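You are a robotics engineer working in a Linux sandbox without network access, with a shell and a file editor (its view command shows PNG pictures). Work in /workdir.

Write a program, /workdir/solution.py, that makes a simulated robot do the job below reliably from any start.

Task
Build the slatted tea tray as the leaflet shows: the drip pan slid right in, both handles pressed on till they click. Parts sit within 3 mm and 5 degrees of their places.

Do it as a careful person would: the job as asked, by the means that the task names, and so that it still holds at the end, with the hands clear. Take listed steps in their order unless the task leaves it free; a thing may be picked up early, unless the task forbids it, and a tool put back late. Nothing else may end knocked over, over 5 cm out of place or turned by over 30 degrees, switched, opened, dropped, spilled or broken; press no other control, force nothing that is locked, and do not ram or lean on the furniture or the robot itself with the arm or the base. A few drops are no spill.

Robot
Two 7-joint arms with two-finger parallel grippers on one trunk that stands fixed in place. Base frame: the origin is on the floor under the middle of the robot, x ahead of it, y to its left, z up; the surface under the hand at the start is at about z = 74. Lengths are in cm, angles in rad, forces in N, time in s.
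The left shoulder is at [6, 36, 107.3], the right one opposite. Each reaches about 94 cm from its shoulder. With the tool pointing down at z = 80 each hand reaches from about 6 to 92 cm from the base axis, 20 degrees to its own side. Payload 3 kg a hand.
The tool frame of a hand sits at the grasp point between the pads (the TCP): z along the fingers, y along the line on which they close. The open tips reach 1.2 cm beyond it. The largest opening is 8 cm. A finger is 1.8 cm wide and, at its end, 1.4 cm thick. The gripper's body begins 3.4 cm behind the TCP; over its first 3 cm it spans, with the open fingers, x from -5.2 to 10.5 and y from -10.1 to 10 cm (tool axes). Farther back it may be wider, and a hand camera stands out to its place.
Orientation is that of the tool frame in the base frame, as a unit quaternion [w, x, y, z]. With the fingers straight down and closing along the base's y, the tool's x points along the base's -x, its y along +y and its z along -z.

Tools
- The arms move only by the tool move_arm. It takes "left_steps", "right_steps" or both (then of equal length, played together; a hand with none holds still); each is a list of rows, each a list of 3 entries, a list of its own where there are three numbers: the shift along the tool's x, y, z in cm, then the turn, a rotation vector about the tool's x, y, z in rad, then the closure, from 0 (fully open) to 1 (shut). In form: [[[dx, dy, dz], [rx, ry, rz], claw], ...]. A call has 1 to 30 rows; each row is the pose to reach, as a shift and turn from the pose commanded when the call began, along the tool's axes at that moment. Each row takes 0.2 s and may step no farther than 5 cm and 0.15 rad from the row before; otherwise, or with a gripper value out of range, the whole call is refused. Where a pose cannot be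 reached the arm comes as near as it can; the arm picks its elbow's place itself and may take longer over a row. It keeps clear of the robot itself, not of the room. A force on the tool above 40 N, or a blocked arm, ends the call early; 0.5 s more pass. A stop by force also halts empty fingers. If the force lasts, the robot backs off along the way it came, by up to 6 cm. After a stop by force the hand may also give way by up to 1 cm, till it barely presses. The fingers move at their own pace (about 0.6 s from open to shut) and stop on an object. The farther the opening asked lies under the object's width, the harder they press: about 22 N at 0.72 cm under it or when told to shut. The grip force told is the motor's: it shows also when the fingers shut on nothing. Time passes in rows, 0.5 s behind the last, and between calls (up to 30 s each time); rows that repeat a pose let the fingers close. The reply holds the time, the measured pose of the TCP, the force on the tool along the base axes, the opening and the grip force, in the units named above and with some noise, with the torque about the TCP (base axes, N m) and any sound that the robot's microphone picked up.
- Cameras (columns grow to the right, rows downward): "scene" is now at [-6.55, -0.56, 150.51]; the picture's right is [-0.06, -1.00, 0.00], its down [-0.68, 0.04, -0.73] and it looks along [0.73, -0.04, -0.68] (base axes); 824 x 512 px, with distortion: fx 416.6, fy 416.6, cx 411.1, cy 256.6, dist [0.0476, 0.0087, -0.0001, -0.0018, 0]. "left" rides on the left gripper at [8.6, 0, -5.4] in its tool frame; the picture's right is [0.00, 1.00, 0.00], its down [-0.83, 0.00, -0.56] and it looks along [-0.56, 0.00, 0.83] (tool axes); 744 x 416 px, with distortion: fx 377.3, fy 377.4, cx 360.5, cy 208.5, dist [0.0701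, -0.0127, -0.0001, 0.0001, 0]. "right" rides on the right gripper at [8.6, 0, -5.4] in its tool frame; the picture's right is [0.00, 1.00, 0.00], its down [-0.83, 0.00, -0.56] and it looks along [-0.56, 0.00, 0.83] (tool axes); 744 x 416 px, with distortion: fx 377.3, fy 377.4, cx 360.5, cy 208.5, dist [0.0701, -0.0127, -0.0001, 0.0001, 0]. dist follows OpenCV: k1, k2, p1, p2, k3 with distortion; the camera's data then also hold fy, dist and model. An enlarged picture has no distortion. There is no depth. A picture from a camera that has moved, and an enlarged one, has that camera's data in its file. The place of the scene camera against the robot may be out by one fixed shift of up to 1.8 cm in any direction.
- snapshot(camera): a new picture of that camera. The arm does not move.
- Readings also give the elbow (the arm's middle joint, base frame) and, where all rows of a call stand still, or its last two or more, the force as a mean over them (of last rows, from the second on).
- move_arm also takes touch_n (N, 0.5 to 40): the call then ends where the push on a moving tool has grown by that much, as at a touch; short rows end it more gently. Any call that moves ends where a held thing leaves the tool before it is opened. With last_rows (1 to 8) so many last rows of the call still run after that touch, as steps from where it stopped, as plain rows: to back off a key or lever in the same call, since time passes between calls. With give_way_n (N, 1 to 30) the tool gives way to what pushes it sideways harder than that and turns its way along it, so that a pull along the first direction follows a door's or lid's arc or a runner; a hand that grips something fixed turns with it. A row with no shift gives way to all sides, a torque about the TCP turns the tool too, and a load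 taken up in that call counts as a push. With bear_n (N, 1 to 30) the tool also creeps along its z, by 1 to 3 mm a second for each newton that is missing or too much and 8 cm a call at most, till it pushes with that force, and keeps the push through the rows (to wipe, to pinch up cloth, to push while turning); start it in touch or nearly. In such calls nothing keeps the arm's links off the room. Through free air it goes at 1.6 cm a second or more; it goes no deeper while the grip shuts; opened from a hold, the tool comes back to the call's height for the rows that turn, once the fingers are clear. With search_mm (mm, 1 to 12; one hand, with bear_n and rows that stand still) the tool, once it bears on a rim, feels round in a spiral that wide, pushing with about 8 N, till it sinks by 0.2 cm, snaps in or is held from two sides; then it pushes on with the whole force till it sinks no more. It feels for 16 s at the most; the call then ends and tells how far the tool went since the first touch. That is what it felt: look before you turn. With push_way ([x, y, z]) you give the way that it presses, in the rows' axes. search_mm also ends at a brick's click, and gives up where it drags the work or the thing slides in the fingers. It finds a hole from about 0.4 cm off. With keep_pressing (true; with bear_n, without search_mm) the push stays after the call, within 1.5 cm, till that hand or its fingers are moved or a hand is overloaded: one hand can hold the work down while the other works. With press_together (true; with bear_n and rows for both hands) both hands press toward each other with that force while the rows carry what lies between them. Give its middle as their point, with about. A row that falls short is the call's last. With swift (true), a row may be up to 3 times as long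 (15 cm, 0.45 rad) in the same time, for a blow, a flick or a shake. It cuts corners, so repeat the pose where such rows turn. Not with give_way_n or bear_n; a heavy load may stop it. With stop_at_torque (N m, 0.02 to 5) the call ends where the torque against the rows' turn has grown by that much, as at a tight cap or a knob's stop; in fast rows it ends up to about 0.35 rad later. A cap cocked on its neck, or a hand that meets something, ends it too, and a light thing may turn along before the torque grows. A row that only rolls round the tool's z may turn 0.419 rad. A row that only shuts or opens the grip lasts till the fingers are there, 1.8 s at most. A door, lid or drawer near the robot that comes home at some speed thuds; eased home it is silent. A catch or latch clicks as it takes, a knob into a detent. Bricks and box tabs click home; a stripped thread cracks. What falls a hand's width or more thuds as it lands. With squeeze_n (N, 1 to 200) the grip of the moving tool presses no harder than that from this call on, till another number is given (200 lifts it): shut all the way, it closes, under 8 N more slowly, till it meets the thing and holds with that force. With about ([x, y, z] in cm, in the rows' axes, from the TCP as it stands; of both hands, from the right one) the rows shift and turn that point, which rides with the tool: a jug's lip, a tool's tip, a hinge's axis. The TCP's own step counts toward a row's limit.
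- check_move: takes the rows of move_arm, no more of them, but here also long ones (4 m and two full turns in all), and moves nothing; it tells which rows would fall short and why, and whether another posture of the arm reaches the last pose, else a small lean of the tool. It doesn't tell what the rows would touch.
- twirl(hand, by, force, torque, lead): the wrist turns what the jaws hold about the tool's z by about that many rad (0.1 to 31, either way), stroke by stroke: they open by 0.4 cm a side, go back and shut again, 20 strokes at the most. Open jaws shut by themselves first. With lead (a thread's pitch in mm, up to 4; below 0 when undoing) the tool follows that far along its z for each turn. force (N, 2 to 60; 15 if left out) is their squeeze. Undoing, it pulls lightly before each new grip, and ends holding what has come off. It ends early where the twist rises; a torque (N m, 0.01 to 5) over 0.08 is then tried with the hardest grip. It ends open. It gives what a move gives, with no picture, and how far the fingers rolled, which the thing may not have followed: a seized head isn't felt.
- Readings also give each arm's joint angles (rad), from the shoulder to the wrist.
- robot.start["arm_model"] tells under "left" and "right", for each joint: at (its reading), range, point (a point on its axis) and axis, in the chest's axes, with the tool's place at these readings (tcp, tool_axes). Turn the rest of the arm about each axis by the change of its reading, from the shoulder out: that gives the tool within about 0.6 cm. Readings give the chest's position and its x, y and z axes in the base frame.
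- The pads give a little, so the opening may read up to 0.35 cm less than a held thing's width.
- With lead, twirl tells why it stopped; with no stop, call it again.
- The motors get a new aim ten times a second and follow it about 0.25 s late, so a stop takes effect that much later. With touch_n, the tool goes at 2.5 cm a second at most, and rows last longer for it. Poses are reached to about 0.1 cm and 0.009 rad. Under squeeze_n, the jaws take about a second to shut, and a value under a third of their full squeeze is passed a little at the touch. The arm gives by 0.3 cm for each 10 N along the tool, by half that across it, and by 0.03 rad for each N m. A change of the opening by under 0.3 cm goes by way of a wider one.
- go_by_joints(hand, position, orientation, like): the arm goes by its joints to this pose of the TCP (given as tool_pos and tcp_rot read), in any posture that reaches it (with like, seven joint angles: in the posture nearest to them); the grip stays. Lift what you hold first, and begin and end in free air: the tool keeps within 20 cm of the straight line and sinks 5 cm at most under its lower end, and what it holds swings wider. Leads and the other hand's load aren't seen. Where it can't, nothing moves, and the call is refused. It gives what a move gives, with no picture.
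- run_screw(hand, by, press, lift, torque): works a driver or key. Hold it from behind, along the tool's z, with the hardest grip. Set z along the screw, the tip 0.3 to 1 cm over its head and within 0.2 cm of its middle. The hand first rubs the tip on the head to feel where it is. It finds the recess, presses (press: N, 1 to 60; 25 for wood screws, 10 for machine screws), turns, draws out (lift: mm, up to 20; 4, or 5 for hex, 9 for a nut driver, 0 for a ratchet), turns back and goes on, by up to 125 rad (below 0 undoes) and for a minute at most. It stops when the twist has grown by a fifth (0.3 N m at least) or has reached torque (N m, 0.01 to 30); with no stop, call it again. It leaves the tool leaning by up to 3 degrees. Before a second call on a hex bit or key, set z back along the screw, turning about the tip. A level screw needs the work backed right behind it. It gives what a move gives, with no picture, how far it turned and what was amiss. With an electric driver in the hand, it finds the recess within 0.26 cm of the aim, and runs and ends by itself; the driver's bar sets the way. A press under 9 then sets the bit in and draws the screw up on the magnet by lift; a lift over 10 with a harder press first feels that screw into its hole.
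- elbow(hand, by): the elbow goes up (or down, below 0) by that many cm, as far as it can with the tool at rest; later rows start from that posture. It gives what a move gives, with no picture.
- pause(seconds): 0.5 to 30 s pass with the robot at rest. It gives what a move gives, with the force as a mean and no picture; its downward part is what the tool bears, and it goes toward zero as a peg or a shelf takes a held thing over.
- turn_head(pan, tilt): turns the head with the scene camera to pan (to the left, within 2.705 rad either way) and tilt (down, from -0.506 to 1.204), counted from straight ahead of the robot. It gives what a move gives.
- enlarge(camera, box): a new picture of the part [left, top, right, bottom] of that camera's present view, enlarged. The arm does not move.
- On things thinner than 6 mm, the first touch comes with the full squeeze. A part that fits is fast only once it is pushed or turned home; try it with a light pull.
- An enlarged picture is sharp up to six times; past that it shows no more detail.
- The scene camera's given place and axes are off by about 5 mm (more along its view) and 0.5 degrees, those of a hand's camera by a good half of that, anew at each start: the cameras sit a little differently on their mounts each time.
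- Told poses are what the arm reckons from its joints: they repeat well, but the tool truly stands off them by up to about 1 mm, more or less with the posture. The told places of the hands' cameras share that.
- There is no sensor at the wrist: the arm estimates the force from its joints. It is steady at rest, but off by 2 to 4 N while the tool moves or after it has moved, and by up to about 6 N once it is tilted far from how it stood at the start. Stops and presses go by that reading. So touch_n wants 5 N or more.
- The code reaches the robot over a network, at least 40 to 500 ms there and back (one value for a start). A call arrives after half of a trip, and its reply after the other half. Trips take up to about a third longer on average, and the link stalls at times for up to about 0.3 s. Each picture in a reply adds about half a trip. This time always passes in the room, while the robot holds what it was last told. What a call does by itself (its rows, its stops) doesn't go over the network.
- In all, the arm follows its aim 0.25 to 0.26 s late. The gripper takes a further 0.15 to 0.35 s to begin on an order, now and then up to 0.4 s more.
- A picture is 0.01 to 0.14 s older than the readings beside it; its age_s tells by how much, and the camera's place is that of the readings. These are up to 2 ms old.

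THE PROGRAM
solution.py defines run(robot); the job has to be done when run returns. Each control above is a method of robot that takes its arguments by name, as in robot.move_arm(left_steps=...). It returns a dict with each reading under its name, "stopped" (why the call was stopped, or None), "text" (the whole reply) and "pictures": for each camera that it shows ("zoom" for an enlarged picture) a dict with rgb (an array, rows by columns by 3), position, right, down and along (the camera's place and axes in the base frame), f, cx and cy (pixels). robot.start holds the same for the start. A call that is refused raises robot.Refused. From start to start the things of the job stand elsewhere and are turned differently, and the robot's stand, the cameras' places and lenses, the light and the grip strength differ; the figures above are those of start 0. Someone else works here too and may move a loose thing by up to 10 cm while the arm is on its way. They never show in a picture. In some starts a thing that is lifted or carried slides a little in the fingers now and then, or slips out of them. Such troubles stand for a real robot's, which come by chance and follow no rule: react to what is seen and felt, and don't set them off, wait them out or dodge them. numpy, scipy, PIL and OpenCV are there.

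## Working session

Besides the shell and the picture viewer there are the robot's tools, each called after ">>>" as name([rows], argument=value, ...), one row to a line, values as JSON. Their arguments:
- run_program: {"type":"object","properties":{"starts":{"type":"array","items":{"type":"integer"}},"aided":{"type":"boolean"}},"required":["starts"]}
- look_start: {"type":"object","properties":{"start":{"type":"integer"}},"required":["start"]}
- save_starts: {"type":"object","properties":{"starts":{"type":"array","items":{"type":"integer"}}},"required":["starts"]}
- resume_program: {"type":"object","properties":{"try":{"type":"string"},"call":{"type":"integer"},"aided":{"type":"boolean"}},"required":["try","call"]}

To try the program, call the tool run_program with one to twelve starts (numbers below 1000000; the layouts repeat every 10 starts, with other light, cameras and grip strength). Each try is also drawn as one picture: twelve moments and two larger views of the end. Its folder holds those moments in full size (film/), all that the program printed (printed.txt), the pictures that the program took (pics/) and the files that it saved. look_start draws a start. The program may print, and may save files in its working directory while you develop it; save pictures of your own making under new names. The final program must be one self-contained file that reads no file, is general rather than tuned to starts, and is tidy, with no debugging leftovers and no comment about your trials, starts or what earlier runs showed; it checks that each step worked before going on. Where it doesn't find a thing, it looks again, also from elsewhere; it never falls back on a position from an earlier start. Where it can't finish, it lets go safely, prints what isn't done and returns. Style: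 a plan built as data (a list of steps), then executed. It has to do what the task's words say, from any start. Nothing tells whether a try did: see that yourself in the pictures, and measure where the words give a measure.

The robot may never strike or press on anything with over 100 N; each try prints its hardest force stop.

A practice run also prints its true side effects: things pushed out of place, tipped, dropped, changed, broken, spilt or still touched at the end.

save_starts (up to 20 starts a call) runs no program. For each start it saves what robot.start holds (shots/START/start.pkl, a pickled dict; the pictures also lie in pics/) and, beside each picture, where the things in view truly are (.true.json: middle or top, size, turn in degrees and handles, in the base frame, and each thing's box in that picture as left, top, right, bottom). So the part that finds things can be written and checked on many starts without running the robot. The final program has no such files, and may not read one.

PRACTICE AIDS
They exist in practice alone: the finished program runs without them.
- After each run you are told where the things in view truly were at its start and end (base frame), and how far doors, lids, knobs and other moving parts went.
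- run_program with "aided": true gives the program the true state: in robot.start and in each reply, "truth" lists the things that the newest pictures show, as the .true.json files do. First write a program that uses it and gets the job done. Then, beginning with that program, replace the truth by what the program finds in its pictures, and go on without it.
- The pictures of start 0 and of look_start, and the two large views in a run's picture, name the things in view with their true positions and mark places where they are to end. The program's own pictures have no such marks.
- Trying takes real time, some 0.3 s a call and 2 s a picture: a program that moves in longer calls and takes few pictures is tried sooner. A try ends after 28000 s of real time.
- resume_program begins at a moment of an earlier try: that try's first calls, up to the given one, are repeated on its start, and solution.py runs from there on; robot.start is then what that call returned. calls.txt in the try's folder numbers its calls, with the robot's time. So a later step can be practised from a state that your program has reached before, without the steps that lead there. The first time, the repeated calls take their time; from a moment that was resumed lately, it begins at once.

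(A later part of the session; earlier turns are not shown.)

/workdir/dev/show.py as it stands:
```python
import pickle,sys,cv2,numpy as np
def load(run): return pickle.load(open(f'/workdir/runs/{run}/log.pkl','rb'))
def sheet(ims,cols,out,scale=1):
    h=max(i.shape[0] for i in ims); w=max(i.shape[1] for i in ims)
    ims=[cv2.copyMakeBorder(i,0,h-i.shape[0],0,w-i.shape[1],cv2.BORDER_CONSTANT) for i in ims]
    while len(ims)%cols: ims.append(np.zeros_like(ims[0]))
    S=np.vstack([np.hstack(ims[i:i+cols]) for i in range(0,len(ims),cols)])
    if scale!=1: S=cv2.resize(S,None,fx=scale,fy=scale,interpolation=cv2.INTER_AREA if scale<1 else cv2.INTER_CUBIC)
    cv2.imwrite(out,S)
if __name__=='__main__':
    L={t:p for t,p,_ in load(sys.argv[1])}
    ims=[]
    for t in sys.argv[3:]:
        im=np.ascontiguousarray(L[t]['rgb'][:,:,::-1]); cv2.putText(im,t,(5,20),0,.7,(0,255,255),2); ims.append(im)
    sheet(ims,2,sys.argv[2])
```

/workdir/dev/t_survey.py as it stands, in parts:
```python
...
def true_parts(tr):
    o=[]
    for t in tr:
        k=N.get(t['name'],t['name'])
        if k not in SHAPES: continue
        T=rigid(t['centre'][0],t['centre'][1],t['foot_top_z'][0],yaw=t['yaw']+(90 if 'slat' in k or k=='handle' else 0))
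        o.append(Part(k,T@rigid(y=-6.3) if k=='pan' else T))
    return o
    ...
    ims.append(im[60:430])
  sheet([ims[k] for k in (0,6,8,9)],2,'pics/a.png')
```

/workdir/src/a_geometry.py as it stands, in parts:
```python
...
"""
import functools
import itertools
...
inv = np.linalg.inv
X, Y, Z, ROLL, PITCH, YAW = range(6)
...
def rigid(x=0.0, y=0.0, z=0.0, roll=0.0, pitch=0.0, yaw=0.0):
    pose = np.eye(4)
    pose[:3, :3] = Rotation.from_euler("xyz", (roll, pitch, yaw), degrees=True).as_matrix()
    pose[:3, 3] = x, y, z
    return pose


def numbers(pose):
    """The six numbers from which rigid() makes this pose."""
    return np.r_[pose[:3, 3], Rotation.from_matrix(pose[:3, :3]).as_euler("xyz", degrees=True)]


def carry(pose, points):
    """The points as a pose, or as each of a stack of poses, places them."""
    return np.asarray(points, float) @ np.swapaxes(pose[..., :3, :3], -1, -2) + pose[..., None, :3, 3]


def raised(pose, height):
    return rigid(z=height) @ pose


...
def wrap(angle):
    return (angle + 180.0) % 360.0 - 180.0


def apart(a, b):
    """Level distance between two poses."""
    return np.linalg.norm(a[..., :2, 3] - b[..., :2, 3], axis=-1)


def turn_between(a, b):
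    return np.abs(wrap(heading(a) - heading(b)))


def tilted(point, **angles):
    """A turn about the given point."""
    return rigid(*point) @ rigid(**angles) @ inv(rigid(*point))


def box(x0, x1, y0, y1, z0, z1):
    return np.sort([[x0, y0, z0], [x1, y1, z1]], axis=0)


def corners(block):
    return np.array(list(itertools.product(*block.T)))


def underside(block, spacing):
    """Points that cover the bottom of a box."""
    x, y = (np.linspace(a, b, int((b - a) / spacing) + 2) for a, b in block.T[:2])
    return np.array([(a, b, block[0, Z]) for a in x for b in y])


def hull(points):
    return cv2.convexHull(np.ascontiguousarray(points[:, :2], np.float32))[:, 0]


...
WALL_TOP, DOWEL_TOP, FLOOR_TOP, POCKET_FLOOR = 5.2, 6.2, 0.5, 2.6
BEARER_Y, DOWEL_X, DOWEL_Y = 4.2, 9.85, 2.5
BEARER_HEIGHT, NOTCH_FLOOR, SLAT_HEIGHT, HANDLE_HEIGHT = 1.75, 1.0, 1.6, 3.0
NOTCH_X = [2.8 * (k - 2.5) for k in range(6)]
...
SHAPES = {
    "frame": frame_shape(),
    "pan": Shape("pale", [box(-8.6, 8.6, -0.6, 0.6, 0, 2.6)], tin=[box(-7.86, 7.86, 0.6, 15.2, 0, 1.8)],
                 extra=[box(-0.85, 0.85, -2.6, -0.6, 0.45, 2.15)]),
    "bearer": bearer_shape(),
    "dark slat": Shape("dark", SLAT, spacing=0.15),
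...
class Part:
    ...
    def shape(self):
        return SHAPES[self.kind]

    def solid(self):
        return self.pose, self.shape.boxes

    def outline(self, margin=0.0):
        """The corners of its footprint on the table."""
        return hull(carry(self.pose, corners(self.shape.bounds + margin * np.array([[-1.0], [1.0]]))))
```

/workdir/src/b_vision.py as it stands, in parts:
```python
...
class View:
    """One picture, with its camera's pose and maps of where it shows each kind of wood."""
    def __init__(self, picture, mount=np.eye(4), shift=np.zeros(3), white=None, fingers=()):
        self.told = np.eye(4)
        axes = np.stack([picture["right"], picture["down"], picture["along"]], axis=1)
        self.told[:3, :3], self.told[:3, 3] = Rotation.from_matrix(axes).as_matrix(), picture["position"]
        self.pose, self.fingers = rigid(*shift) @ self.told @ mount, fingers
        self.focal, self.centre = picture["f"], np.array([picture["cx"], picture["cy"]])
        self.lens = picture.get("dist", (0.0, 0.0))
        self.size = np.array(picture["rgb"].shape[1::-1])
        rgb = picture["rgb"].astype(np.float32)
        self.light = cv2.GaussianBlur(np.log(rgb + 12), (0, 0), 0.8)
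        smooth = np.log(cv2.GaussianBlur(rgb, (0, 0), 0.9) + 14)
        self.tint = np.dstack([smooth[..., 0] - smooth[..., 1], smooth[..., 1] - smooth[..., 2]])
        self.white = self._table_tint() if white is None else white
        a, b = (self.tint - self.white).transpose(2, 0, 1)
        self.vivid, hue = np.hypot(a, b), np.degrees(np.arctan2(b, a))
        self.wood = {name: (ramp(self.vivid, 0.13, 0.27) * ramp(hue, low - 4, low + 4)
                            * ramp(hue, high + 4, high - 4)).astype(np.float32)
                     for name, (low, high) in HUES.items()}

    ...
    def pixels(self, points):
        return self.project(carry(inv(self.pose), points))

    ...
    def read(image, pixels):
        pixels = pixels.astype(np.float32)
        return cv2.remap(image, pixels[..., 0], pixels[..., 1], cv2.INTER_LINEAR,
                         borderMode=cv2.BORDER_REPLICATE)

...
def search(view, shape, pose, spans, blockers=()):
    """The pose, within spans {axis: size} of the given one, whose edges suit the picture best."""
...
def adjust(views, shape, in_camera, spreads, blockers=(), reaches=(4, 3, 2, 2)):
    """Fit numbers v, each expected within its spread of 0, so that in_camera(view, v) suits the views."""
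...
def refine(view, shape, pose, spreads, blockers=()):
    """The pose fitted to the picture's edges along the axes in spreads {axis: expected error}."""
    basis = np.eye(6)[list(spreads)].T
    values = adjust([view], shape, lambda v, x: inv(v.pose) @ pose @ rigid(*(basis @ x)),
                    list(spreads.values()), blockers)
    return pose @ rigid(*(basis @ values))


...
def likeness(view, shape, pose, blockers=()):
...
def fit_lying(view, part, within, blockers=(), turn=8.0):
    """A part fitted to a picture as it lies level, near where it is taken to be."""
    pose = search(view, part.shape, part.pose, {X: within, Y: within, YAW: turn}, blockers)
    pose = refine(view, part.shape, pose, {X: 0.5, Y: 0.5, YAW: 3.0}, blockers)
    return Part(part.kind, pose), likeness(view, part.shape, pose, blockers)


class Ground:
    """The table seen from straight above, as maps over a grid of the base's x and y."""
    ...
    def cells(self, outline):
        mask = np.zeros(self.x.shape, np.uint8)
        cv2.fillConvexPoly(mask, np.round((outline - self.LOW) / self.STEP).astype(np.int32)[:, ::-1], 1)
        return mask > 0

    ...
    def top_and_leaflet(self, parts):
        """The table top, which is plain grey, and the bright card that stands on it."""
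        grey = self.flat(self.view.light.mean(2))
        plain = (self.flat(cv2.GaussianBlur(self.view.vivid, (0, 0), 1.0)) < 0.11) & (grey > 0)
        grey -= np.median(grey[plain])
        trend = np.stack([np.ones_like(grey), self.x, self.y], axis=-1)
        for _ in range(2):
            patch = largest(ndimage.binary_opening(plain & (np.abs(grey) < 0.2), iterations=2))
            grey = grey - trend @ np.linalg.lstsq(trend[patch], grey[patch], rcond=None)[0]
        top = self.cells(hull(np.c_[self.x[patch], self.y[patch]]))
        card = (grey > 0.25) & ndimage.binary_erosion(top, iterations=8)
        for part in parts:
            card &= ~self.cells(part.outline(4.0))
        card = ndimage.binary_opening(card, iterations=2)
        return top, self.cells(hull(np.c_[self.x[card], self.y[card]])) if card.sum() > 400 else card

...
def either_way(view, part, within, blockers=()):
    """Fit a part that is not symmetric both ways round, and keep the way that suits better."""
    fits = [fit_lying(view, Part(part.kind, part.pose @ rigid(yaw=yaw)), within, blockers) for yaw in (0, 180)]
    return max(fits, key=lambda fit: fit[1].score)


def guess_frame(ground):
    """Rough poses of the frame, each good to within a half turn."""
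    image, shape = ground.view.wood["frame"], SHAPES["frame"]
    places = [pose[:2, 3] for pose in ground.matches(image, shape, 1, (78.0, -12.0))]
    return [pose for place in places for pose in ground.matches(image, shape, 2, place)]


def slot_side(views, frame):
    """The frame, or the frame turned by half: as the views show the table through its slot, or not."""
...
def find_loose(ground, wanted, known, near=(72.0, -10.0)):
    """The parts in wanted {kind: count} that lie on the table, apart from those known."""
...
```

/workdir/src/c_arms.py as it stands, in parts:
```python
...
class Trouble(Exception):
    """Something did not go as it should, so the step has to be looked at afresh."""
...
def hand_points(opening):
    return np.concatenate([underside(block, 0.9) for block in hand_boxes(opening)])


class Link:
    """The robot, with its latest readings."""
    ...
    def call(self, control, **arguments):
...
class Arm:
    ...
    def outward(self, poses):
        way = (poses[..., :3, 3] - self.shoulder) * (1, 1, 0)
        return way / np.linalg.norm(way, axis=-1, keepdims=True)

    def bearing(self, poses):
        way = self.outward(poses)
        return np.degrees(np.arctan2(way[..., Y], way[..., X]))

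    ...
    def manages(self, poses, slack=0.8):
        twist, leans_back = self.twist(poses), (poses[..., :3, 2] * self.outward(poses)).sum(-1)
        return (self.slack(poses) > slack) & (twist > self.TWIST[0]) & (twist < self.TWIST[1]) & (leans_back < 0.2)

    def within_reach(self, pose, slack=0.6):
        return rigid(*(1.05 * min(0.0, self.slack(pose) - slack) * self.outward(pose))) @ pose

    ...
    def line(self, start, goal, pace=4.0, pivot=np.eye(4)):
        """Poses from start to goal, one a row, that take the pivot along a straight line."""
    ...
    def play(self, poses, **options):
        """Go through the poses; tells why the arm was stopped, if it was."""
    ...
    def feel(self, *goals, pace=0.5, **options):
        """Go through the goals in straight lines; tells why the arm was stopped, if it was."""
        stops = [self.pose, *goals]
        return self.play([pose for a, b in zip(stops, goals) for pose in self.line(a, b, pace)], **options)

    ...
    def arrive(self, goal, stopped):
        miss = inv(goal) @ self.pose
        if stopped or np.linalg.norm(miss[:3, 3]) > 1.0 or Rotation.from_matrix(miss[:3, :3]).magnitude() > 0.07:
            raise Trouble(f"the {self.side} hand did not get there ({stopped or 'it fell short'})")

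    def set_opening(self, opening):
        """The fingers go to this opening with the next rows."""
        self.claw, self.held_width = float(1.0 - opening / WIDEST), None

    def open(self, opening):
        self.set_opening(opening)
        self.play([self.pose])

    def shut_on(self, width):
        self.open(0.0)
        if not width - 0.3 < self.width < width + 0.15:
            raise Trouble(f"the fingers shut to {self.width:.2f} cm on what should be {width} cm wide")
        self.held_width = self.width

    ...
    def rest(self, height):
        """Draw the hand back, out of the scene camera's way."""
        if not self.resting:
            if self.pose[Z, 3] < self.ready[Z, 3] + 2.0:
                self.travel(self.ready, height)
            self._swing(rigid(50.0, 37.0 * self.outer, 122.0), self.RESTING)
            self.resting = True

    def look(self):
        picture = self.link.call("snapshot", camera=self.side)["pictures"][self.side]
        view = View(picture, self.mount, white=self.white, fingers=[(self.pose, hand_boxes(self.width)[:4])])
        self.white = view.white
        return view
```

```bash
cd /workdir; sed -i 's/^HUES = .*/HUES = {"pale": (39, 70), "frame": (11, 38), "dark": (-15, 20)}/; s/ramp(self.vivid, 0.13, 0.27)/ramp(self.vivid, 0.11, 0.22)/; s/card = (grey > 0.25)/card = (grey > 0.19)/' src/b_vision.py
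sed -i 's/(0,6,8,9)/(0,3,5,9)/' dev/t_survey.py; python3 dev/t_survey.py | cut -c1-150
cat > src/d_table.py <<'E'


# ---------------------------------------------------------------- where to grip and where to put things

@dataclass(eq=False)
class Grip:
    """A way to hold a part: the hand's pose in the part's axes, as it comes to it and as it holds it."""
    taking: np.ndarray
    held: np.ndarray
    width: float
    opening: float
    cost: float


def grips_at(spot, width, opening, cost=0.0, pitches=(0,), rolls=(0,)):
    """Grips with the fingertips at the spot, either way round, upright or leaning."""
    return [Grip(spot @ rigid(yaw=yaw, pitch=pitch, roll=roll) @ rigid(z=TIP),
                 spot @ rigid(yaw=yaw, pitch=pitch) @ rigid(z=TIP),
                 width, opening, cost + abs(pitch) / 20 + abs(roll) / 15)
            for yaw in (0, 180) for pitch in pitches for roll in rolls]


def bar_grips(tips, width, offsets=(), pitches=(0,)):
    return [grip for x in (0.0, *offsets, *np.negative(offsets))
            for grip in grips_at(rigid(x=x, z=tips), width, 3.0, abs(x) / 5, pitches, (0, -9, 9))]


PAN_SEAT = rigid(y=-8.6, z=FLOOR_TOP)
PAN_START = rigid(y=-16.6) @ PAN_SEAT
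KNOB_SIDE = 2.2
LEANS = 0, -10, 10, -18, 18, 26, 33
PANEL_GRIPS = [Grip(pose, pose, 1.2, 2.6, 0.0) for pose in (rigid(z=1.8, yaw=yaw) @ rigid(x=KNOB_SIDE) for yaw in (0, 180))]
PINCHES = [grip for x in (-KNOB_SIDE, KNOB_SIDE) for grip in grips_at(rigid(x, -8.0, 1.9), 2.4, 4.2)]
BACK_WALL, FRONT_WALL = (grips_at(rigid(y=y, z=2.4), 1.2, 3.6) for y in (7.4, -7.4))
FITTING_GRIPS = {
    "pan": PANEL_GRIPS,
    "bearer": bar_grips(0.65, 1.3),
    "dark slat": bar_grips(0.7, 1.3),
    "pale slat": bar_grips(0.7, 1.3),
    "handle": bar_grips(1.7, 1.4),
}
SHIFTING_GRIPS = {
    "pan": PANEL_GRIPS + [grip for spot in (rigid(y=15.15), rigid(7.8, 6.0, yaw=90), rigid(-7.8, 6.0, yaw=90))
                          for grip in grips_at(raised(spot, 0.45), 0.1, 2.4, 1.0)],
    "bearer": bar_grips(0.65, 1.3, (2.8, 5.6), LEANS),
    "dark slat": bar_grips(0.7, 1.3, (2.0, 4.0, 5.5), LEANS),
    "pale slat": bar_grips(0.7, 1.3, (2.0, 4.0, 5.5), LEANS),
    "handle": bar_grips(1.7, 1.4, (), LEANS),
}


@dataclass
class Move:
    """One part carried from where it lies to a new place on the table."""
    part: Part
    goal: np.ndarray
    arm: Arm = None
    grip: Grip = None
    cost: float = np.inf


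class Table:
    """What lies where, as last seen."""

    def __init__(self, ground, top, leaflet, frame, fitted, loose):
        self.ground, self.top, self.leaflet = ground, top, ndimage.binary_dilation(leaflet, iterations=6)
        self.frame, self.fitted, self.loose = frame, fitted, loose
        self._heights = {}

    def heights(self, without=None):
        """A map of the z that a hand has to stay above, were that part not there."""
        if without not in self._heights:
            gone = [without, *(self.fitted if without is self.frame else ())]
            heights = self.ground.level + 30.0 * self.leaflet
            for part in (part for part in [self.frame, *self.fitted, *self.loose] if part not in gone):
                for block in part.shape.boxes:
                    points = carry(part.pose, corners(block + [[-0.25, -0.25, 0], [0.25, 0.25, 0]]))
                    heights = np.maximum(heights, points[:, Z].max() * self.ground.cells(hull(points)))
            self._heights[without] = heights
        return self._heights[without]

    def clearance(self, points, without=None):
        return (points[..., Z] - self.ground.under(self.heights(without), points)).min()

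    def has_room(self, hand, opening, part=None):
        return self.clearance(carry(hand, hand_points(opening)), part) > 0.15

    def usable(self, arm, part, grips):
        """The grips by which the arm can take the part as it lies, best first."""
        hands = ((grip, part.pose @ grip.taking) for grip in sorted(grips, key=lambda grip: grip.cost))
        return [grip for grip, hand in hands if arm.manages(hand) and self.has_room(hand, grip.opening, part)]

    def places(self, step, turn):
        """Poses all over the part of the table that the hands reach."""
        x, y, yaw = np.mgrid[55:86:step, -52:30:step, 0:360:turn].reshape(3, -1)
        poses = np.tile(np.eye(4), (len(x), 1, 1))
        poses[:, :3, :3] = Rotation.from_euler("z", yaw[:, None], degrees=True).as_matrix()
        poses[:, :3, 3] = np.c_[x, y, np.full(len(x), self.ground.level)]
        return poses

    def best_move(self, part, goals, costs, arms, grips):
        """The cheapest way to take the part to one of the goals with one grip."""
        best, order = Move(part, None), np.argsort(costs)
        goals, costs = goals[order], costs[order]
        for arm in arms:
            for grip in self.usable(arm, part, grips):
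                hands = goals[costs + grip.cost < best.cost] @ grip.held
                for k in np.flatnonzero(arm.manages(hands, 1.2))[:30]:
                    if self.has_room(hands[k], grip.opening, part):
                        best = Move(part, goals[k], arm, grip, costs[k] + grip.cost)
                        break
        return best

    def free_place(self, part, arms, keep_free=None):
        """A move of the part to free ground, if possible where the first of the arms can grip it for fitting."""
        taken = (self.heights(part) > self.ground.level) | (False if keep_free is None else keep_free)
        gaps = ndimage.distance_transform_edt(~taken) * self.ground.STEP
        inland = ndimage.distance_transform_edt(self.top) * self.ground.STEP
        goals = self.places(1.5, 15.0)
        goals = goals[self.ground.under(np.minimum(gaps, inland), goals[:, :3, 3]) > 2.4]
        points = carry(goals, underside(part.shape.bounds, 1.5))
        gap, edge = (self.ground.under(cells, points).min(1) for cells in (gaps, inland))
        fits = (gap > 1.2) & (edge > 1.0)
        goals, gap, edge = goals[fits], gap[fits], edge[fits]
        handy = np.any([arms[0].manages(goals @ grip.held, 2.5) for grip in FITTING_GRIPS[part.kind]], axis=0)
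        costs = (0.02 * apart(goals, part.pose) + 0.004 * turn_between(goals, part.pose) + 5.0 * ~handy
                 + np.maximum(3.8 - gap, 0) + 0.4 * np.maximum(4.0 - edge, 0) + by_the_door(goals))
        return self.best_move(part, goals, costs, arms, SHIFTING_GRIPS[part.kind])

    def frame_site(self, arm, grips, room, costs_at):
        """Where the frame should stand: its move there, and the loose parts that lie in its room.

        room: boxes in the frame's axes that have to be free; costs_at(poses, strict) rates each
        pose for the work that is to be done there.
        """
        marks = np.zeros(self.top.shape, int)
        for bit, part in enumerate(self.loose):
            marks |= self.ground.cells(part.outline()) * (1 << bit)
        sound = ndimage.binary_erosion(self.top, iterations=8) & ~self.leaflet
        pan = sum(1 << bit for bit, part in enumerate(self.loose) if part.kind == "pan")

        def rate(poses, strict):
            costs = costs_at(poses, strict)
            poses, costs = poses[np.isfinite(costs)], costs[np.isfinite(costs)]
            grown = 0.8 * strict * np.array([[-1, -1, 0], [1, 1, 0]])
            under = [carry(poses, underside(block + grown, 1.2)) for block in room]
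            met = [np.bitwise_or.reduce(self.ground.under(marks, points), axis=1) for points in under]
            costs = costs + np.where(self.ground.under(sound, under[0]).all(1) & (met[0] & pan == 0), 0, np.inf)
            met = np.bitwise_or.reduce(met) & ~pan
            blockers = met[:, None] >> np.arange(len(self.loose)) & 1
            return poses, costs + 1.5 * blockers.sum(1), blockers

        poses, costs, blockers = rate(self.places(1.5, 10.0), True)
        costs += 1.2 + 0.01 * apart(poses, self.frame.pose) + 0.002 * turn_between(poses, self.frame.pose)
        move = self.best_move(self.frame, poses, costs, [arm], grips)
        _, staying, in_the_way = rate(self.frame.pose[None], False)
        if len(staying) and staying[0] < move.cost:
            move = Move(self.frame, self.frame.pose, cost=staying[0])
        elif move.grip:
            in_the_way = blockers[(poses == move.goal).all((1, 2))]
        else:
            raise Trouble("there is no place for the frame")
        return move, [part for part, met in zip(self.loose, in_the_way[0]) if met]


def by_the_door(hands):
    """A cost for work far to the right, where the forearm comes close to the door post."""
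    return 0.15 * np.maximum(-38.0 - hands[..., Y, 3], 0.0)
E
cat > src/e_job.py <<'E'


# ---------------------------------------------------------------- the job

FRAME_ROOM = box(-11.3, 11.3, -8.7, 8.7, 0, 0)
KNOB_ROOM = box(-9.0, 9.0, -12.0, -8.0, 0, 0)
PAN_ROOM = box(-9.4, 9.4, -28.5, -8.0, 0, 0)
ATTEMPTS = 6


@dataclass(eq=False)
class Step:
    name: str
    kind: str
    seat: np.ndarray        # the part's place, in the frame's axes
    method: object


class Job:
    def __init__(self, robot, plan):
        self.link, self.plan, self.done = Link(robot), plan, []
        self.right, self.left = Arm(self.link, "right", Arm.ELBOW_IN), Arm(self.link, "left", Arm.ELBOW_OUT)
        self.arms = [self.right, self.left]
        self.level, self.scene_shift = 74.0, np.zeros(3)
        self.frame = self.table = self.top = self.leaflet = None

    @property
    def fitted(self):
        return [Part(step.kind, self.frame.pose @ step.seat) for step in self.done]

    def travel(self, arm, goal):
        for other in self.arms:
            if other is not arm:
                other.rest(self.level + TRAVEL_HEIGHT)
        arm.travel(goal, self.level + TRAVEL_HEIGHT)

    # -- looking

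    def scene(self, pan=-0.13):
        """The whole table, seen by the head camera with the arms out of the way."""
        for arm in self.arms:
            arm.rest(self.level + TRAVEL_HEIGHT)
        if abs(self.link.readings["head pan, tilt"][0] - pan) > 0.01 or self.frame is None:
            self.link.call("turn_head", pan=pan, tilt=0.72)
        wide = View(self.link.call("snapshot", camera="scene")["pictures"]["scene"])
        spots = wide.pixels(corners(box(50, 104, -62, 38, self.level, self.level)))
        area = np.r_[spots.min(0).clip(0), np.minimum(spots.max(0), wide.size - 1)].astype(int).tolist()
        picture = self.link.call("enlarge", camera="scene", box=area)["pictures"]["zoom"]
        return Ground(View(picture, shift=self.scene_shift), self.level)

    def viewpoint(self, arm, target, twist, distance):
        """A pose from which the arm's camera looks at the target."""
        yaw = arm.bearing(target) - arm.outer * twist
        aim = rigid(*target[:3, 3], yaw=yaw) @ rigid(8.6 - 0.56 * distance, 0, 0.83 * distance - 5.4)
        return arm.within_reach(aim, 2.5)

    def get_bearings(self):
        """Find the frame, and learn from it the table's height and how the cameras sit."""
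        ground, arm = self.scene(), self.right
        fits = [either_way(ground.view, Part("frame", pose), 2.0) for pose in guess_frame(ground)]
        if not fits:
            raise Trouble("the frame is not to be seen")
        rough = frame = max(fits, key=lambda fit: fit[1].score)[0]
        views = []
        across = wrap(2 * (arm.twist(frame.pose) + 90.0)) / 2
        for twist in (0.0, -80.0, 80.0, 160.0, across):
            self.travel(arm, self.viewpoint(arm, raised(frame.pose, 3.0), twist, 30.0 if twist == 0 else 25.0))
            views.append(arm.look())
            if len(views) == 1:
                frame = either_way(views[0], frame, 3.5)[0]
        frame = slot_side([ground.view, *views], frame)
        self.level = self.touch_frame(frame)
        start = raised(frame.pose, self.level - frame.pose[Z, 3])

        def placed(v):
            return start @ rigid(v[6], v[7], yaw=v[8])

        values = adjust(views, frame.shape, lambda view, v: inv(view.told @ rigid(*v[:6])) @ placed(v),
                        [0.4] * 3 + [0.4] * 3 + [0.6, 0.6, 1.0], reaches=(12, 9, 6, 4, 3, 2, 2))
        arm.mount, frame = rigid(*values[:6]), Part("frame", placed(values))
        for view in views:
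            view.pose = view.told @ arm.mount
        if np.median([likeness(view, frame.shape, frame.pose).score for view in views]) < 0.65:
            raise Trouble("the hand camera does not show the frame where it should be")
        shifted = rigid(*(frame.pose - rough.pose)[:3, 3]) @ ground.view.told
        values = adjust([ground.view], frame.shape, lambda view, v: inv(rigid(*v) @ shifted) @ frame.pose,
                        [1.5, 1.0, 1.5], reaches=(5, 4, 3, 2, 2))
        self.scene_shift = values + (shifted - ground.view.told)[:3, 3]
        self.frame = frame

    def touch_frame(self, frame):
        """The table's height, felt with the fingertips on the nearest wall of the frame."""
        arm = self.right
        spots = [frame.pose @ rigid(x, y, WALL_TOP + TIP, yaw=yaw) for x in (-6.0, 0.0, 6.0) for y in (-7.4, 7.4)
                 for yaw in (0, 180)]
        spot = max(spots, key=lambda pose: arm.slack(pose) - 0.1 * abs(arm.twist(pose)))
        return self.tap(spot) - TIP - WALL_TOP

    def tap(self, spot, force=6.0):
        """Bring the shut fingertips down on a spot; gives the TCP's height at the touch."""
        arm = self.right
        arm.set_opening(0.0)
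        self.travel(arm, raised(spot, 1.6))
        if not arm.feel(raised(spot, -1.0), pace=0.15, touch_n=force):
            raise Trouble("the fingertips met nothing")
        height = arm.pose[Z, 3]
        arm.move(raised(spot, 3.0))
        return height

    def locate_frame(self, view, within, extra=()):
        blockers = [*extra, *(part.solid() for part in self.fitted)]
        frame, like = fit_lying(view, self.frame, within, blockers, turn=3.0 * within)
        if like.edges < 0.55:
            raise Trouble("the frame is not where it was")
        self.frame = frame

    def survey(self):
        """See afresh where the frame and the loose parts lie."""
        ground = self.scene()
        try:
            self.locate_frame(ground.view, 1.5)
        except Trouble:
            poses = guess_frame(ground)
            if not poses:
                raise
            self.frame = Part("frame", poses[0] @ rigid(yaw=180 * (turn_between(poses[0], self.frame.pose) > 90)))
            self.locate_frame(ground.view, 2.0)
        wanted = collections.Counter(step.kind for step in self.plan if step not in self.done)
        loose = find_loose(ground, wanted, [self.frame, *self.fitted])
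        if self.top is None:
            self.top, self.leaflet = ground.top_and_leaflet([self.frame, *loose])
        self.table = Table(ground, self.top, self.leaflet, self.frame, self.fitted, loose)

    # -- picking up and putting down

    def pick(self, arm, part, grip):
        """Take the part after a last look at it; gives the part as it then lies."""
        arm.set_opening(grip.opening)
        self.travel(arm, arm.within_reach(raised(part.pose @ grip.taking, 7.5)))
        others = [other.solid() for other in [self.frame, *self.fitted] if part is not self.table.frame]
        seen, like = fit_lying(arm.look(), part, 1.0, others, turn=5.0)
        if like.score < 0.6:
            raise Trouble(f"the {part.kind} is no longer where it was")
        goal = seen.pose @ grip.taking
        arm.move(raised(goal, 2.6))
        arm.move(goal, pace=0.6, touch_n=10.0)
        arm.shut_on(grip.width)
        return seen

    def convey(self, arm, part, grip, goal):
        """Carry the held part to the goal, just high enough to pass over what lies on the way."""
        pivot = inv(grip.held) @ rigid(*part.shape.bounds.mean(0))
        start = arm.pose
        end = raised(goal @ grip.held, start[Z, 3] - (goal @ grip.held)[Z, 3])
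        points = np.r_[hand_points(2.0), carry(inv(grip.held), underside(
            part.shape.bounds + [[-0.8, -0.8, 0], [0.8, 0.8, 0]], 0.9))]
        way = np.array(arm.line(start, end, 1.0, pivot))
        lift = max(1.2 - self.table.clearance(carry(way, points), part), (goal @ grip.held - start)[Z, 3])
        if lift > 16.0:
            raise Trouble(f"the {part.kind} cannot pass the leaflet")
        high = [raised(pose, lift) for pose in (start, end)]
        arm.move(high[0], pace=1.2)
        arm.arrive(high[1], arm.play(arm.line(arm.pose, high[1], 2.2, pivot)))

    def shift(self, move):
        arm, part, grip = move.arm, move.part, move.grip
        print(f"moving the {part.kind} with the {arm.side} hand")
        self.pick(arm, part, grip)
        self.convey(arm, part, grip, move.goal)
        arm.move(raised(move.goal @ grip.held, 1.0), pace=1.2)
        arm.feel(move.goal @ grip.held, pace=0.3, touch_n=10.0)
        arm.open(grip.opening)
        if part is self.table.frame:
            self.frame = Part("frame", move.goal)
        self.survey()

    def rake(self, part):
        """Draw a bar that is out of every grip's reach nearer, with a fingertip behind it."""
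        arm = max(self.arms, key=lambda arm: arm.slack(part.pose))
        end = part.shape.bounds[1, X] - 1.9
        spot = max((part.pose @ rigid(x=x) for x in (-end, end)), key=arm.slack)
        hook = rigid(*spot[:3, 3], yaw=arm.bearing(spot) + 180) @ rigid(-1.7, 0, 1.5, pitch=38) @ rigid(z=TIP)
        hook = arm.within_reach(hook, 0.3)
        arm.set_opening(0.0)
        self.travel(arm, raised(hook, 3.0))
        arm.feel(hook, pace=0.3, touch_n=6.0)
        arm.feel(rigid(*(-6.0 * arm.outward(hook))) @ arm.pose, pace=0.6, touch_n=12.0)
        self.survey()

    def set_aside(self, part, keep_free=None):
        move = self.table.free_place(part, self.arms, keep_free)
        if move.grip:
            self.shift(move)
        elif part.kind != "pan" and not any(arm.manages(part.pose @ rigid(z=2.0)) for arm in self.arms):
            self.rake(part)
        else:
            raise Trouble(f"the {part.kind} cannot be moved from where it lies")

    def fetch(self, kind):
        """A part of this kind that lies handy for the right hand, and the grips for it."""
        for _ in range(5):
            parts = [part for part in self.table.loose if part.kind == kind]
            if not parts:
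                raise Trouble(f"no {kind} is to be seen")
            for part in sorted(parts, key=lambda part: apart(part.pose, self.frame.pose)):
                grips = self.table.usable(self.right, part, FITTING_GRIPS[kind])
                if grips:
                    return part, grips
            self.set_aside(max(parts, key=lambda part: max(arm.slack(part.pose) for arm in self.arms)))
        raise Trouble(f"no {kind} could be brought within reach")

    def stand_frame(self, room, costs_at):
        """Bring the frame to where the next work on it can be done, and clear its room."""
        for _ in range(8):
            grips = BACK_WALL + (PINCHES if self.done else FRONT_WALL)
            move, blockers = self.table.frame_site(self.right, grips, room, costs_at)
            if blockers:
                outlines = (hull(carry(move.goal, corners(block))) for block in room)
                self.set_aside(blockers[0], np.any([self.table.ground.cells(o) for o in outlines], axis=0))
            elif move.grip:
                self.shift(move)
            else:
                return
        raise Trouble("the frame could not be brought to its place")

    def sliding_costs(self, poses, strict):
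        arm, slack = self.right, 2.5 if strict else 1.2
        pans = [part for part in self.table.loose if part.kind == "pan"]
        grips = [grip for pan in pans for grip in self.table.usable(arm, pan, PANEL_GRIPS)] or PANEL_GRIPS
        fine = np.any([arm.manages(poses @ PAN_START @ grip.held, slack) & arm.manages(poses @ PAN_SEAT @ grip.held, slack)
                       for grip in grips], axis=0)
        fine &= self.table.ground.under(self.top, (poses @ PAN_START @ rigid(y=3.0))[:, :3, 3])
        return np.where(fine, by_the_door(poses @ PAN_START), np.inf)

    def laying_costs(self, poses, strict):
        seats = np.array([poses @ step.seat @ rigid(z=2.0) for step in self.plan if step.kind != "pan"])
        slack = self.right.slack(seats).min(0)
        return np.where(slack > (2.5 if strict else 1.2), by_the_door(seats).max(0) + 0.15 * np.maximum(5 - slack, 0), np.inf)

    # -- fitting

    def bring(self, step, above):
        """Fetch the step's part and hold it at the pose above (in its seat's axes).

        Gives its seat, turned the way that the part is held, and the hand's pose in the part's axes.
        """
        arm = self.right
        part, grips = self.fetch(step.kind)
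        ways = [(grip, step.seat @ rigid(yaw=yaw)) for grip in grips
                for yaw in (0, 180) if yaw == 0 or part.kind != "pan"]
        ways = [(grip, seat) for grip, seat in ways if arm.manages(self.frame.pose @ seat @ above @ grip.held)]
        if not ways:
            raise Trouble(f"the {part.kind} cannot be turned the way that it has to go in")
        grip, seat = min(ways, key=lambda way: way[0].cost + 0.003 * (
            abs(arm.twist(part.pose @ way[0].held) - 30) + 2 * abs(arm.twist(self.frame.pose @ way[1] @ way[0].held) - 20)))
        self.pick(arm, part, grip)
        if part.kind != "pan" and grip.held[X, X] < 0:
            seat, held = seat @ rigid(yaw=180), rigid(yaw=180) @ grip.held
        else:
            held = grip.held
        goal = self.frame.pose @ seat @ above
        self.convey(arm, part, grip, goal @ held @ inv(grip.held))
        arm.move(goal @ held, pace=1.2)
        view = arm.look()
        pose = search(view, part.shape, arm.pose @ inv(held), {X: 0.8, Z: 0.5, PITCH: 8.0})
        pose = refine(view, part.shape, pose, {X: 0.3, Y: 0.1, Z: 0.2, ROLL: 1.0, PITCH: 2.0, YAW: 0.7})
        if likeness(view, part.shape, pose).edges < 0.5:
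            raise Trouble(f"the {part.kind} is not in the fingers as it should be")
        self.locate_frame(view, 0.8, [(pose, part.shape.boxes)])
        return self.frame.pose @ seat, inv(pose) @ arm.pose

    def slide_in(self, step):
        arm = self.right
        self.fetch("pan")
        self.stand_frame([FRAME_ROOM, PAN_ROOM], self.sliding_costs)
        seat, held = self.bring(step, rigid(y=-13.0, z=7.5))

        def at(y, z):
            return seat @ rigid(y=y, z=z) @ held

        arm.move(at(-16.0, 7.5), at(-16.0, 0.8), pace=1.2)
        arm.move(at(-15.2, -0.1), at(-13.2, 0.4), at(-12.0, 0.15), pace=0.3, touch_n=12.0)
        arm.move(at(-3.6, 0.1), pace=0.6, touch_n=12.0)
        arm.open(2.6)
        self.pinch_home()

    def pinch_home(self):
        """Squeeze the pan's front against the frame's wall, which takes it right in."""
        arm = self.right
        self.travel(arm, self.viewpoint(arm, self.frame.pose @ rigid(y=-6.0, z=3.0), 0.0, 24.0))
        self.locate_frame(arm.look(), 2.0)
        pinch = max((self.frame.pose @ grip.held for grip in PINCHES),
                    key=lambda pose: min(arm.slack(pose), 4.0) - 0.02 * abs(arm.twist(pose)))
        wide = rigid(*(-1.9 * self.frame.pose[:3, Y])) @ pinch
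        arm.set_opening(WIDEST)
        self.travel(arm, raised(wide, 4.5))
        arm.move(wide, pinch, pace=0.6, touch_n=12.0)
        arm.shut_on(2.4)
        arm.open(4.2)

    def lower_in(self, step):
        """A bearer goes in by one corner first, which finds the pocket's end and side for it."""
        arm = self.right
        self.stand_frame([FRAME_ROOM, KNOB_ROOM], self.laying_costs)
        seat, held = self.bring(step, rigid(x=-4.0, z=7.0))
        rim = WALL_TOP - POCKET_FLOOR

        def at(x, y, z, roll, pitch):
            return seat @ rigid(x, y, rim + z) @ tilted((-9.69, -0.65, 0), roll=roll, pitch=pitch) @ held

        arm.move(at(0.2, 0.25, 4.4, 0, 0), at(0.2, 0.25, 1.6, 15, -2.5), at(0.2, 0.25, 0.5, 15, -2.5), pace=1.0)
        arm.move(at(0.2, 0.25, -0.22, 15, -2.5), at(-0.16, 0.25, -0.22, 15, -2.5), at(-0.16, 0.25, -0.24, 15, 0),
                 at(-0.16, -0.15, -0.26, 15, 0), at(-0.16, -0.22, -0.35, 0, 0), pace=0.15)
        arm.feel(at(-0.14, -0.2, -rim - 0.1, 0, 0), pace=0.3, touch_n=8.0)
        arm.open(2.2)

    def lay_in(self, step):
        """A slat is let go between the walls and jogged by the loose fingers till it drops into its notches."""
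        arm = self.right
        self.stand_frame([FRAME_ROOM, KNOB_ROOM], self.laying_costs)
        seat, held = self.bring(step, rigid(x=-2.0, z=5.5))

        def at(x, y, z, pitch=0.0):
            return seat @ rigid(x, y, SLAT_HEIGHT + z) @ tilted((-6.7, 0, 0), pitch=pitch) @ held

        arm.move(at(0.25, 0, 2.0, -3.5), at(0.25, 0, 0.5, -3.5), pace=1.0)
        arm.move(at(0.25, 0, -0.4, -3.5), at(-0.12, 0, -0.4, -3.5), at(-0.12, 0, -0.55), pace=0.15)
        arm.open(1.65)
        arm.move(*(at(-0.12, y, -0.5) for y in (0.4, -0.4, 0.5, -0.5, 0.0)), pace=0.25)

    def press_on(self, step):
        arm = self.right
        self.stand_frame([FRAME_ROOM, KNOB_ROOM], self.laying_costs)
        seat, held = self.bring(step, rigid(x=-1.0, z=4.5))
        arm.move(raised(seat, 2.5) @ held, raised(seat, 1.4) @ held, pace=0.6)
        arm.play([arm.pose], bear_n=15.0, search_mm=4.0)
        arm.open(2.6)

    def inspect(self, step):
        """Check in a picture that the part sits in its seat."""
        arm = self.right
        seat = self.frame.pose @ step.seat
        arm.set_opening(min(arm.width, 4.2))
        arm.move(raised(arm.pose, 4.0))
        arm.set_opening(WIDEST)
        self.travel(arm, self.viewpoint(arm, raised(seat, 1.0), 0.0, 21.0))
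        view = arm.look()
        self.locate_frame(view, 1.0, [(seat, SHAPES[step.kind].boxes)])
        seat, others = self.frame.pose @ step.seat, [part.solid() for part in [self.frame, *self.fitted]]
        pose = refine(view, SHAPES[step.kind], seat, {X: 0.2, Y: 0.2, Z: 0.2, PITCH: 1.0, YAW: 1.0}, others)
        like = likeness(view, SHAPES[step.kind], pose, others)
        print(step.name, numbers(inv(seat) @ pose).round(2), like)
        return True

    def carry_out(self, step):
        for _ in range(ATTEMPTS):
            try:
                if self.frame is None:
                    self.get_bearings()
                self.survey()
                step.method(self, step)
                if self.inspect(step):
                    self.done.append(step)
                    return True
            except Trouble as trouble:
                print(f"{step.name}: {trouble}")
                raise
        return False


SLAT_LEVEL = POCKET_FLOOR + NOTCH_FLOOR
PLAN = [
    Step("drip pan", "pan", PAN_SEAT, Job.slide_in),
    Step("back bearer", "bearer", rigid(y=BEARER_Y, z=POCKET_FLOOR), Job.lower_in),
    Step("front bearer", "bearer", rigid(y=-BEARER_Y, z=POCKET_FLOOR), Job.lower_in),
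    *(Step(f"{kind} in notch {k + 1}", kind, rigid(x=NOTCH_X[k], z=SLAT_LEVEL, yaw=90), Job.lay_in)
      for kind, notches in (("dark slat", (0, 2, 4)), ("pale slat", (1, 3, 5))) for k in notches),
    Step("left handle", "handle", rigid(x=-DOWEL_X, z=WALL_TOP, yaw=90), Job.press_on),
    Step("right handle", "handle", rigid(x=DOWEL_X, z=WALL_TOP, yaw=90), Job.press_on),
]


def run(robot):
    job = Job(robot, PLAN)
    for step in PLAN:
        if not job.carry_out(step):
            break
    for arm in job.arms:
        arm.rest(job.level + TRAVEL_HEIGHT)
E
sed -i 's/^import functools/import collections\nimport functools/' src/a_geometry.py
cat > dev/t_plan.py <<'E'
import sys,time; sys.path.insert(0,'dev')
from t_survey import true_parts,load,sheet
import glob,pickle
for f in sorted(glob.glob('src/*.py')): exec(open(f).read())
np.set_printoptions(precision=1,suppress=True,linewidth=200)
class R: Refused=KeyError
class Dry(Job):
    def survey(s): s.table=Table(s.g,s.top,s.leaflet,s.frame,s.fitted,s.loose)
    def shift(s,m):
        n=lambda p:numbers(p)[[0,1,5]].round().astype(int).tolist()
        gg=numbers(m.grip.taking)
        s.out.append(f'{m.arm.side[0].upper()}:{m.part.kind[:6]}{n(m.part.pose)}>{n(m.goal)}'+(f'g{gg[[0,1,3,4]].round().astype(int).tolist()}' if m.grip.cost else '')+f'c{m.cost:.1f}')
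        if m.part is s.table.frame: s.frame=Part('frame',m.goal)
        else: m.part.pose=m.goal
        s.survey()
    def rake(s,p):
        s.out.append('RAKE'); p.pose=rigid(-4,1,0)@p.pose@rigid(yaw=20); s.survey()
for k in map(int,sys.argv[1:] or range(10)):
    L={t:p for t,p,_ in load(f'004_start{k}')};tr=true_parts(L['truth']);r=R();r.start=pickle.load(open(f'shots/{k}/start.pkl','rb'))
    j=Dry(r,PLAN);v=View(L['table']);j.g=g=Ground(v,74.);j.out=[]
    f=max([either_way(v,Part('frame',p),2.) for p in guess_frame(g)],key=lambda f:f[1].score)[0];v.pose=rigid(*(tr[0].pose-f.pose)[:3,3])@v.told
    j.top,j.leaflet=g.top_and_leaflet(tr);j.frame=tr[0];j.loose=tr[1:];j.survey();t=time.time()
    try:
      for st in PLAN:
        if st.kind=='pan': j.fetch('pan');j.stand_frame([FRAME_ROOM,PAN_ROOM],j.sliding_costs)
        else: j.stand_frame([FRAME_ROOM,KNOB_ROOM],j.laying_costs)
        p,gs=j.fetch(st.kind);j.out.append(st.kind[0].upper()+('r' if gs[0].cost else ''));j.loose.remove(p);j.done.append(st);j.survey()
    except Trouble as e: j.out.append('TROUBLE '+str(e))
    print(k,round(time.time()-t),'leaf',g.x[j.leaflet].min(),*[s.replace(' ','') for s in j.out])
E
python3 dev/t_plan.py
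```

```text
0 frame [ 0.66  2.47 -0.26] 0.41 0.91 [ 0.16  0.63 -2.34] 11 [0.28 0.79] [0.94 0.93 0.92 0.91 0.91 0.91 0.91 0.9  0.88 0.95 0.94] [np.float64(0.91)] 1
1 frame [ 0.24  0.71 -0.47] 0.91 0.91 [-0.41  0.37 -0.2 ] 11 [0.2  0.65] [0.96 0.96 0.94 0.92 0.92 0.91 0.87 0.85 0.8  0.95 0.85] [np.float64(0.96)] 1
2 frame [-0.32  1.88 -0.86] 0.84 0.75 [-0.23  0.42 -1.39] 11 [0.31 1.  ] [0.96 0.93 0.92 0.91 0.89 0.87 0.87 0.86 0.79 0.97 0.87] [np.float64(0.96)] 1
3 frame [ 0.07  2.54 -0.13] 0.64 0.86 [-0.68 -0.82 -1.63] 11 [0.38 1.02] [0.95 0.92 0.9  0.9  0.89 0.82 0.81 0.75 0.75 0.92 0.85] [np.float64(0.92)] 1
4 frame [ 0.38 -2.07  0.45] 0.65 0.93 [-0.54 -0.24 -1.36] 11 [0.33 0.84] [0.96 0.96 0.94 0.94 0.92 0.91 0.9  0.84 0.84 0.94 0.92] [np.float64(0.96)] 1
5 frame [-2.15  0.79 -0.43] 0.45 0.96 [ 0.07  0.4  -2.24] 11 [0.44 0.93] [0.97 0.95 0.94 0.94 0.94 0.94 0.92 0.91 0.88 0.97 0.95] [np.float64(0.97)] 1
6 frame [0.04 0.16 0.57] 0.87 0.91 [ 0.66 -0.11 -0.74] 11 [0.64 0.77] [0.96 0.92 0.91 0.9  0.9  0.9  0.88 0.86 0.85 0.95 0.86] [np.float64(0.96)] 1.0 
7 frame [-0.27  1.33 -0.69] 0.89 0.9 [-0.66 -0.34 -0.59] 11 [0.28 0.64] [0.94 0.92 0.91 0.91 0.91 0.89 0.85 0.85 0.75 0.98 0.93] [np.float64(0.92)] 1.
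8 frame [0.62 0.44 0.51] 0.91 0.91 [-0.17  0.6  -0.22] 11 [0.45 1.46] [0.93 0.91 0.91 0.89 0.89 0.88 0.87 0.84 0.84 0.95 0.9 ] [np.float64(0.87)] 0.9 
9 frame [-0.55 -1.03 -0.55] 0.88 0.91 [-0.13  0.27 -0.85] 11 [0.39 0.71] [0.93 0.91 0.9  0.88 0.87 0.86 0.84 0.83 0.81 0.96 0.96] [np.float64(0.83)] 1
0 2 leaf 95.75 R:pan[87,-43,93]>[85,-38,165]g[0,15,0,0]c1.5 R:pan[85,-38,165]>[85,-38,165]g[0,15,0,0]c1.1 R:pan[85,-38,165]>[85,-38,165]g[0,15,0,0]c1.1 R:pan[85,-38,165]>[85,-38,165]g[0,15,0,0]c1.1 R:pan[85,-38,165]>[85,-38,165]g[0,15,0,0]c1.1 TROUBLEnopancouldbebroughtwithinreach
1 8 leaf 95.75 R:frame[80,-7,-102]>[80,-7,-10]c1.4 P R:frame[80,-7,-10]>[76,-22,-60]c1.5 Br Br L:darks[83,13,-11]>[74,-1,-15]g[0,0,0,-10]c1.5 R:darks[74,-1,-15]>[74,-1,-15]g[0,0,0,-10]c1.2 R:darks[74,-1,-15]>[74,-1,-15]g[0,0,0,-10]c1.2 R:darks[74,-1,-15]>[74,-1,-15]g[0,0,0,-10]c1.2 R:darks[74,-1,-15]>[74,-1,-15]g[0,0,0,-10]c1.2 TROUBLEnodarkslatcouldbebroughtwithinreach
2 2 leaf 96.0 R:pan[81,-31,-171]>[80,-31,-165]g[8,6,0,0]c1.0 R:pan[80,-31,-165]>[80,-31,-165]g[8,6,0,0]c1.0 R:pan[80,-31,-165]>[80,-31,-165]g[8,6,0,0]c1.0 R:pan[80,-31,-165]>[80,-31,-165]g[8,6,0,0]c1.0 R:pan[80,-31,-165]>[80,-31,-165]g[8,6,0,0]c1.0 TROUBLEnopancouldbebroughtwithinreach
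3 1 leaf 97.0 TROUBLEthereisnoplacefortheframe
4 7 leaf 96.0 R:frame[80,-10,78]>[80,-18,0]c2.1 P R:frame[80,-18,0]>[78,-19,100]c1.8 B TROUBLEthebearercannotbemovedfromwhereitlies
5 18 leaf 97.25 R:pan[84,-38,-162]>[84,-38,180]g[8,6,0,0]c1.2 R:bearer[77,-30,3]>[56,16,90]g[0,0,9,0]c3.5 R:frame[80,-16,-177]>[78,-14,-10]c1.8 P R:frame[78,-14,-10]>[76,-24,-60]c1.4 Br B L:darks[81,14,-25]>[66,-6,-15]g[-2,0,0,0]c1.5 Dr R:darks[85,-1,28]>[60,-30,90]g[-1,0,0,26]c2.3 Dr L:darks[93,22,-21]>[67,-6,-15]g[-4,0,0,-18]c3.0 Dr P P L:pales[76,26,-9]>[66,12,-15]c0.4 P H H
6 16 leaf 95.25 R:frame[80,-12,-89]>[80,-13,-10]c1.4 P R:frame[80,-13,-10]>[76,-28,80]c1.5 Br L:bearer[66,-19,-95]>[68,-10,-135]g[-6,0,9,0]c2.1 Br L:darks[81,30,-68]>[73,-4,-75]c0.7 D L:darks[81,11,29]>[74,-1,60]c0.4 D L:darks[87,20,177]>[74,-2,135]g[4,0,0,0]c1.5 D P P L:pales[70,21,-141]>[64,14,-135]c0.2 P H H
7 19 leaf 96.0 R:frame[82,-19,-93]>[82,-18,0]c2.1 P R:bearer[67,-29,-97]>[82,-38,-135]g[0,0,0,-10]c1.1 R:frame[82,-18,0]>[70,-22,10]c1.3 Br B L:darks[80,13,70]>[61,14,60]c1.2 D RAKE R:darks[82,-2,14]>[82,-40,0]g[2,0,0,18]c2.4 D L:darks[86,3,-8]>[61,14,60]g[-2,0,0,-18]c2.9 D P L:pales[71,15,-113]>[66,12,-165]c0.3 P P H TROUBLEthehandlecannotbemovedfromwhereitlies
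8 10 leaf 95.75 R:handle[66,-15,150]>[61,-12,150]c0.5 R:frame[80,-14,-92]>[80,-13,-10]c1.4 P R:frame[80,-13,-10]>[74,-18,90]c1.5 Br R:bearer[63,-29,-90]>[61,-30,-90]g[6,0,0,0]c1.2 Br L:darks[77,18,133]>[56,5,90]c3.5 D RAKE RAKE L:darks[74,2,43]>[73,2,60]g[5,0,0,10]c4.2 L:darks[73,2,60]>[73,2,60]g[0,0,0,10]c3.0 L:darks[73,2,60]>[73,2,60]g[0,0,0,10]c3.0 TROUBLEnodarkslatcouldbebroughtwithinreach
9 16 leaf 96.25 R:frame[80,-11,99]>[80,-18,0]c2.2 P R:frame[80,-18,0]>[76,-28,80]c1.5 Br RAKE Br Dr L:darks[80,23,-107]>[74,-2,-105]c0.5 D L:darks[82,11,1]>[74,-1,-45]g[-2,0,0,0]c0.9 D P Pr L:pales[68,21,-4]>[66,12,0]c0.2 P H H
```

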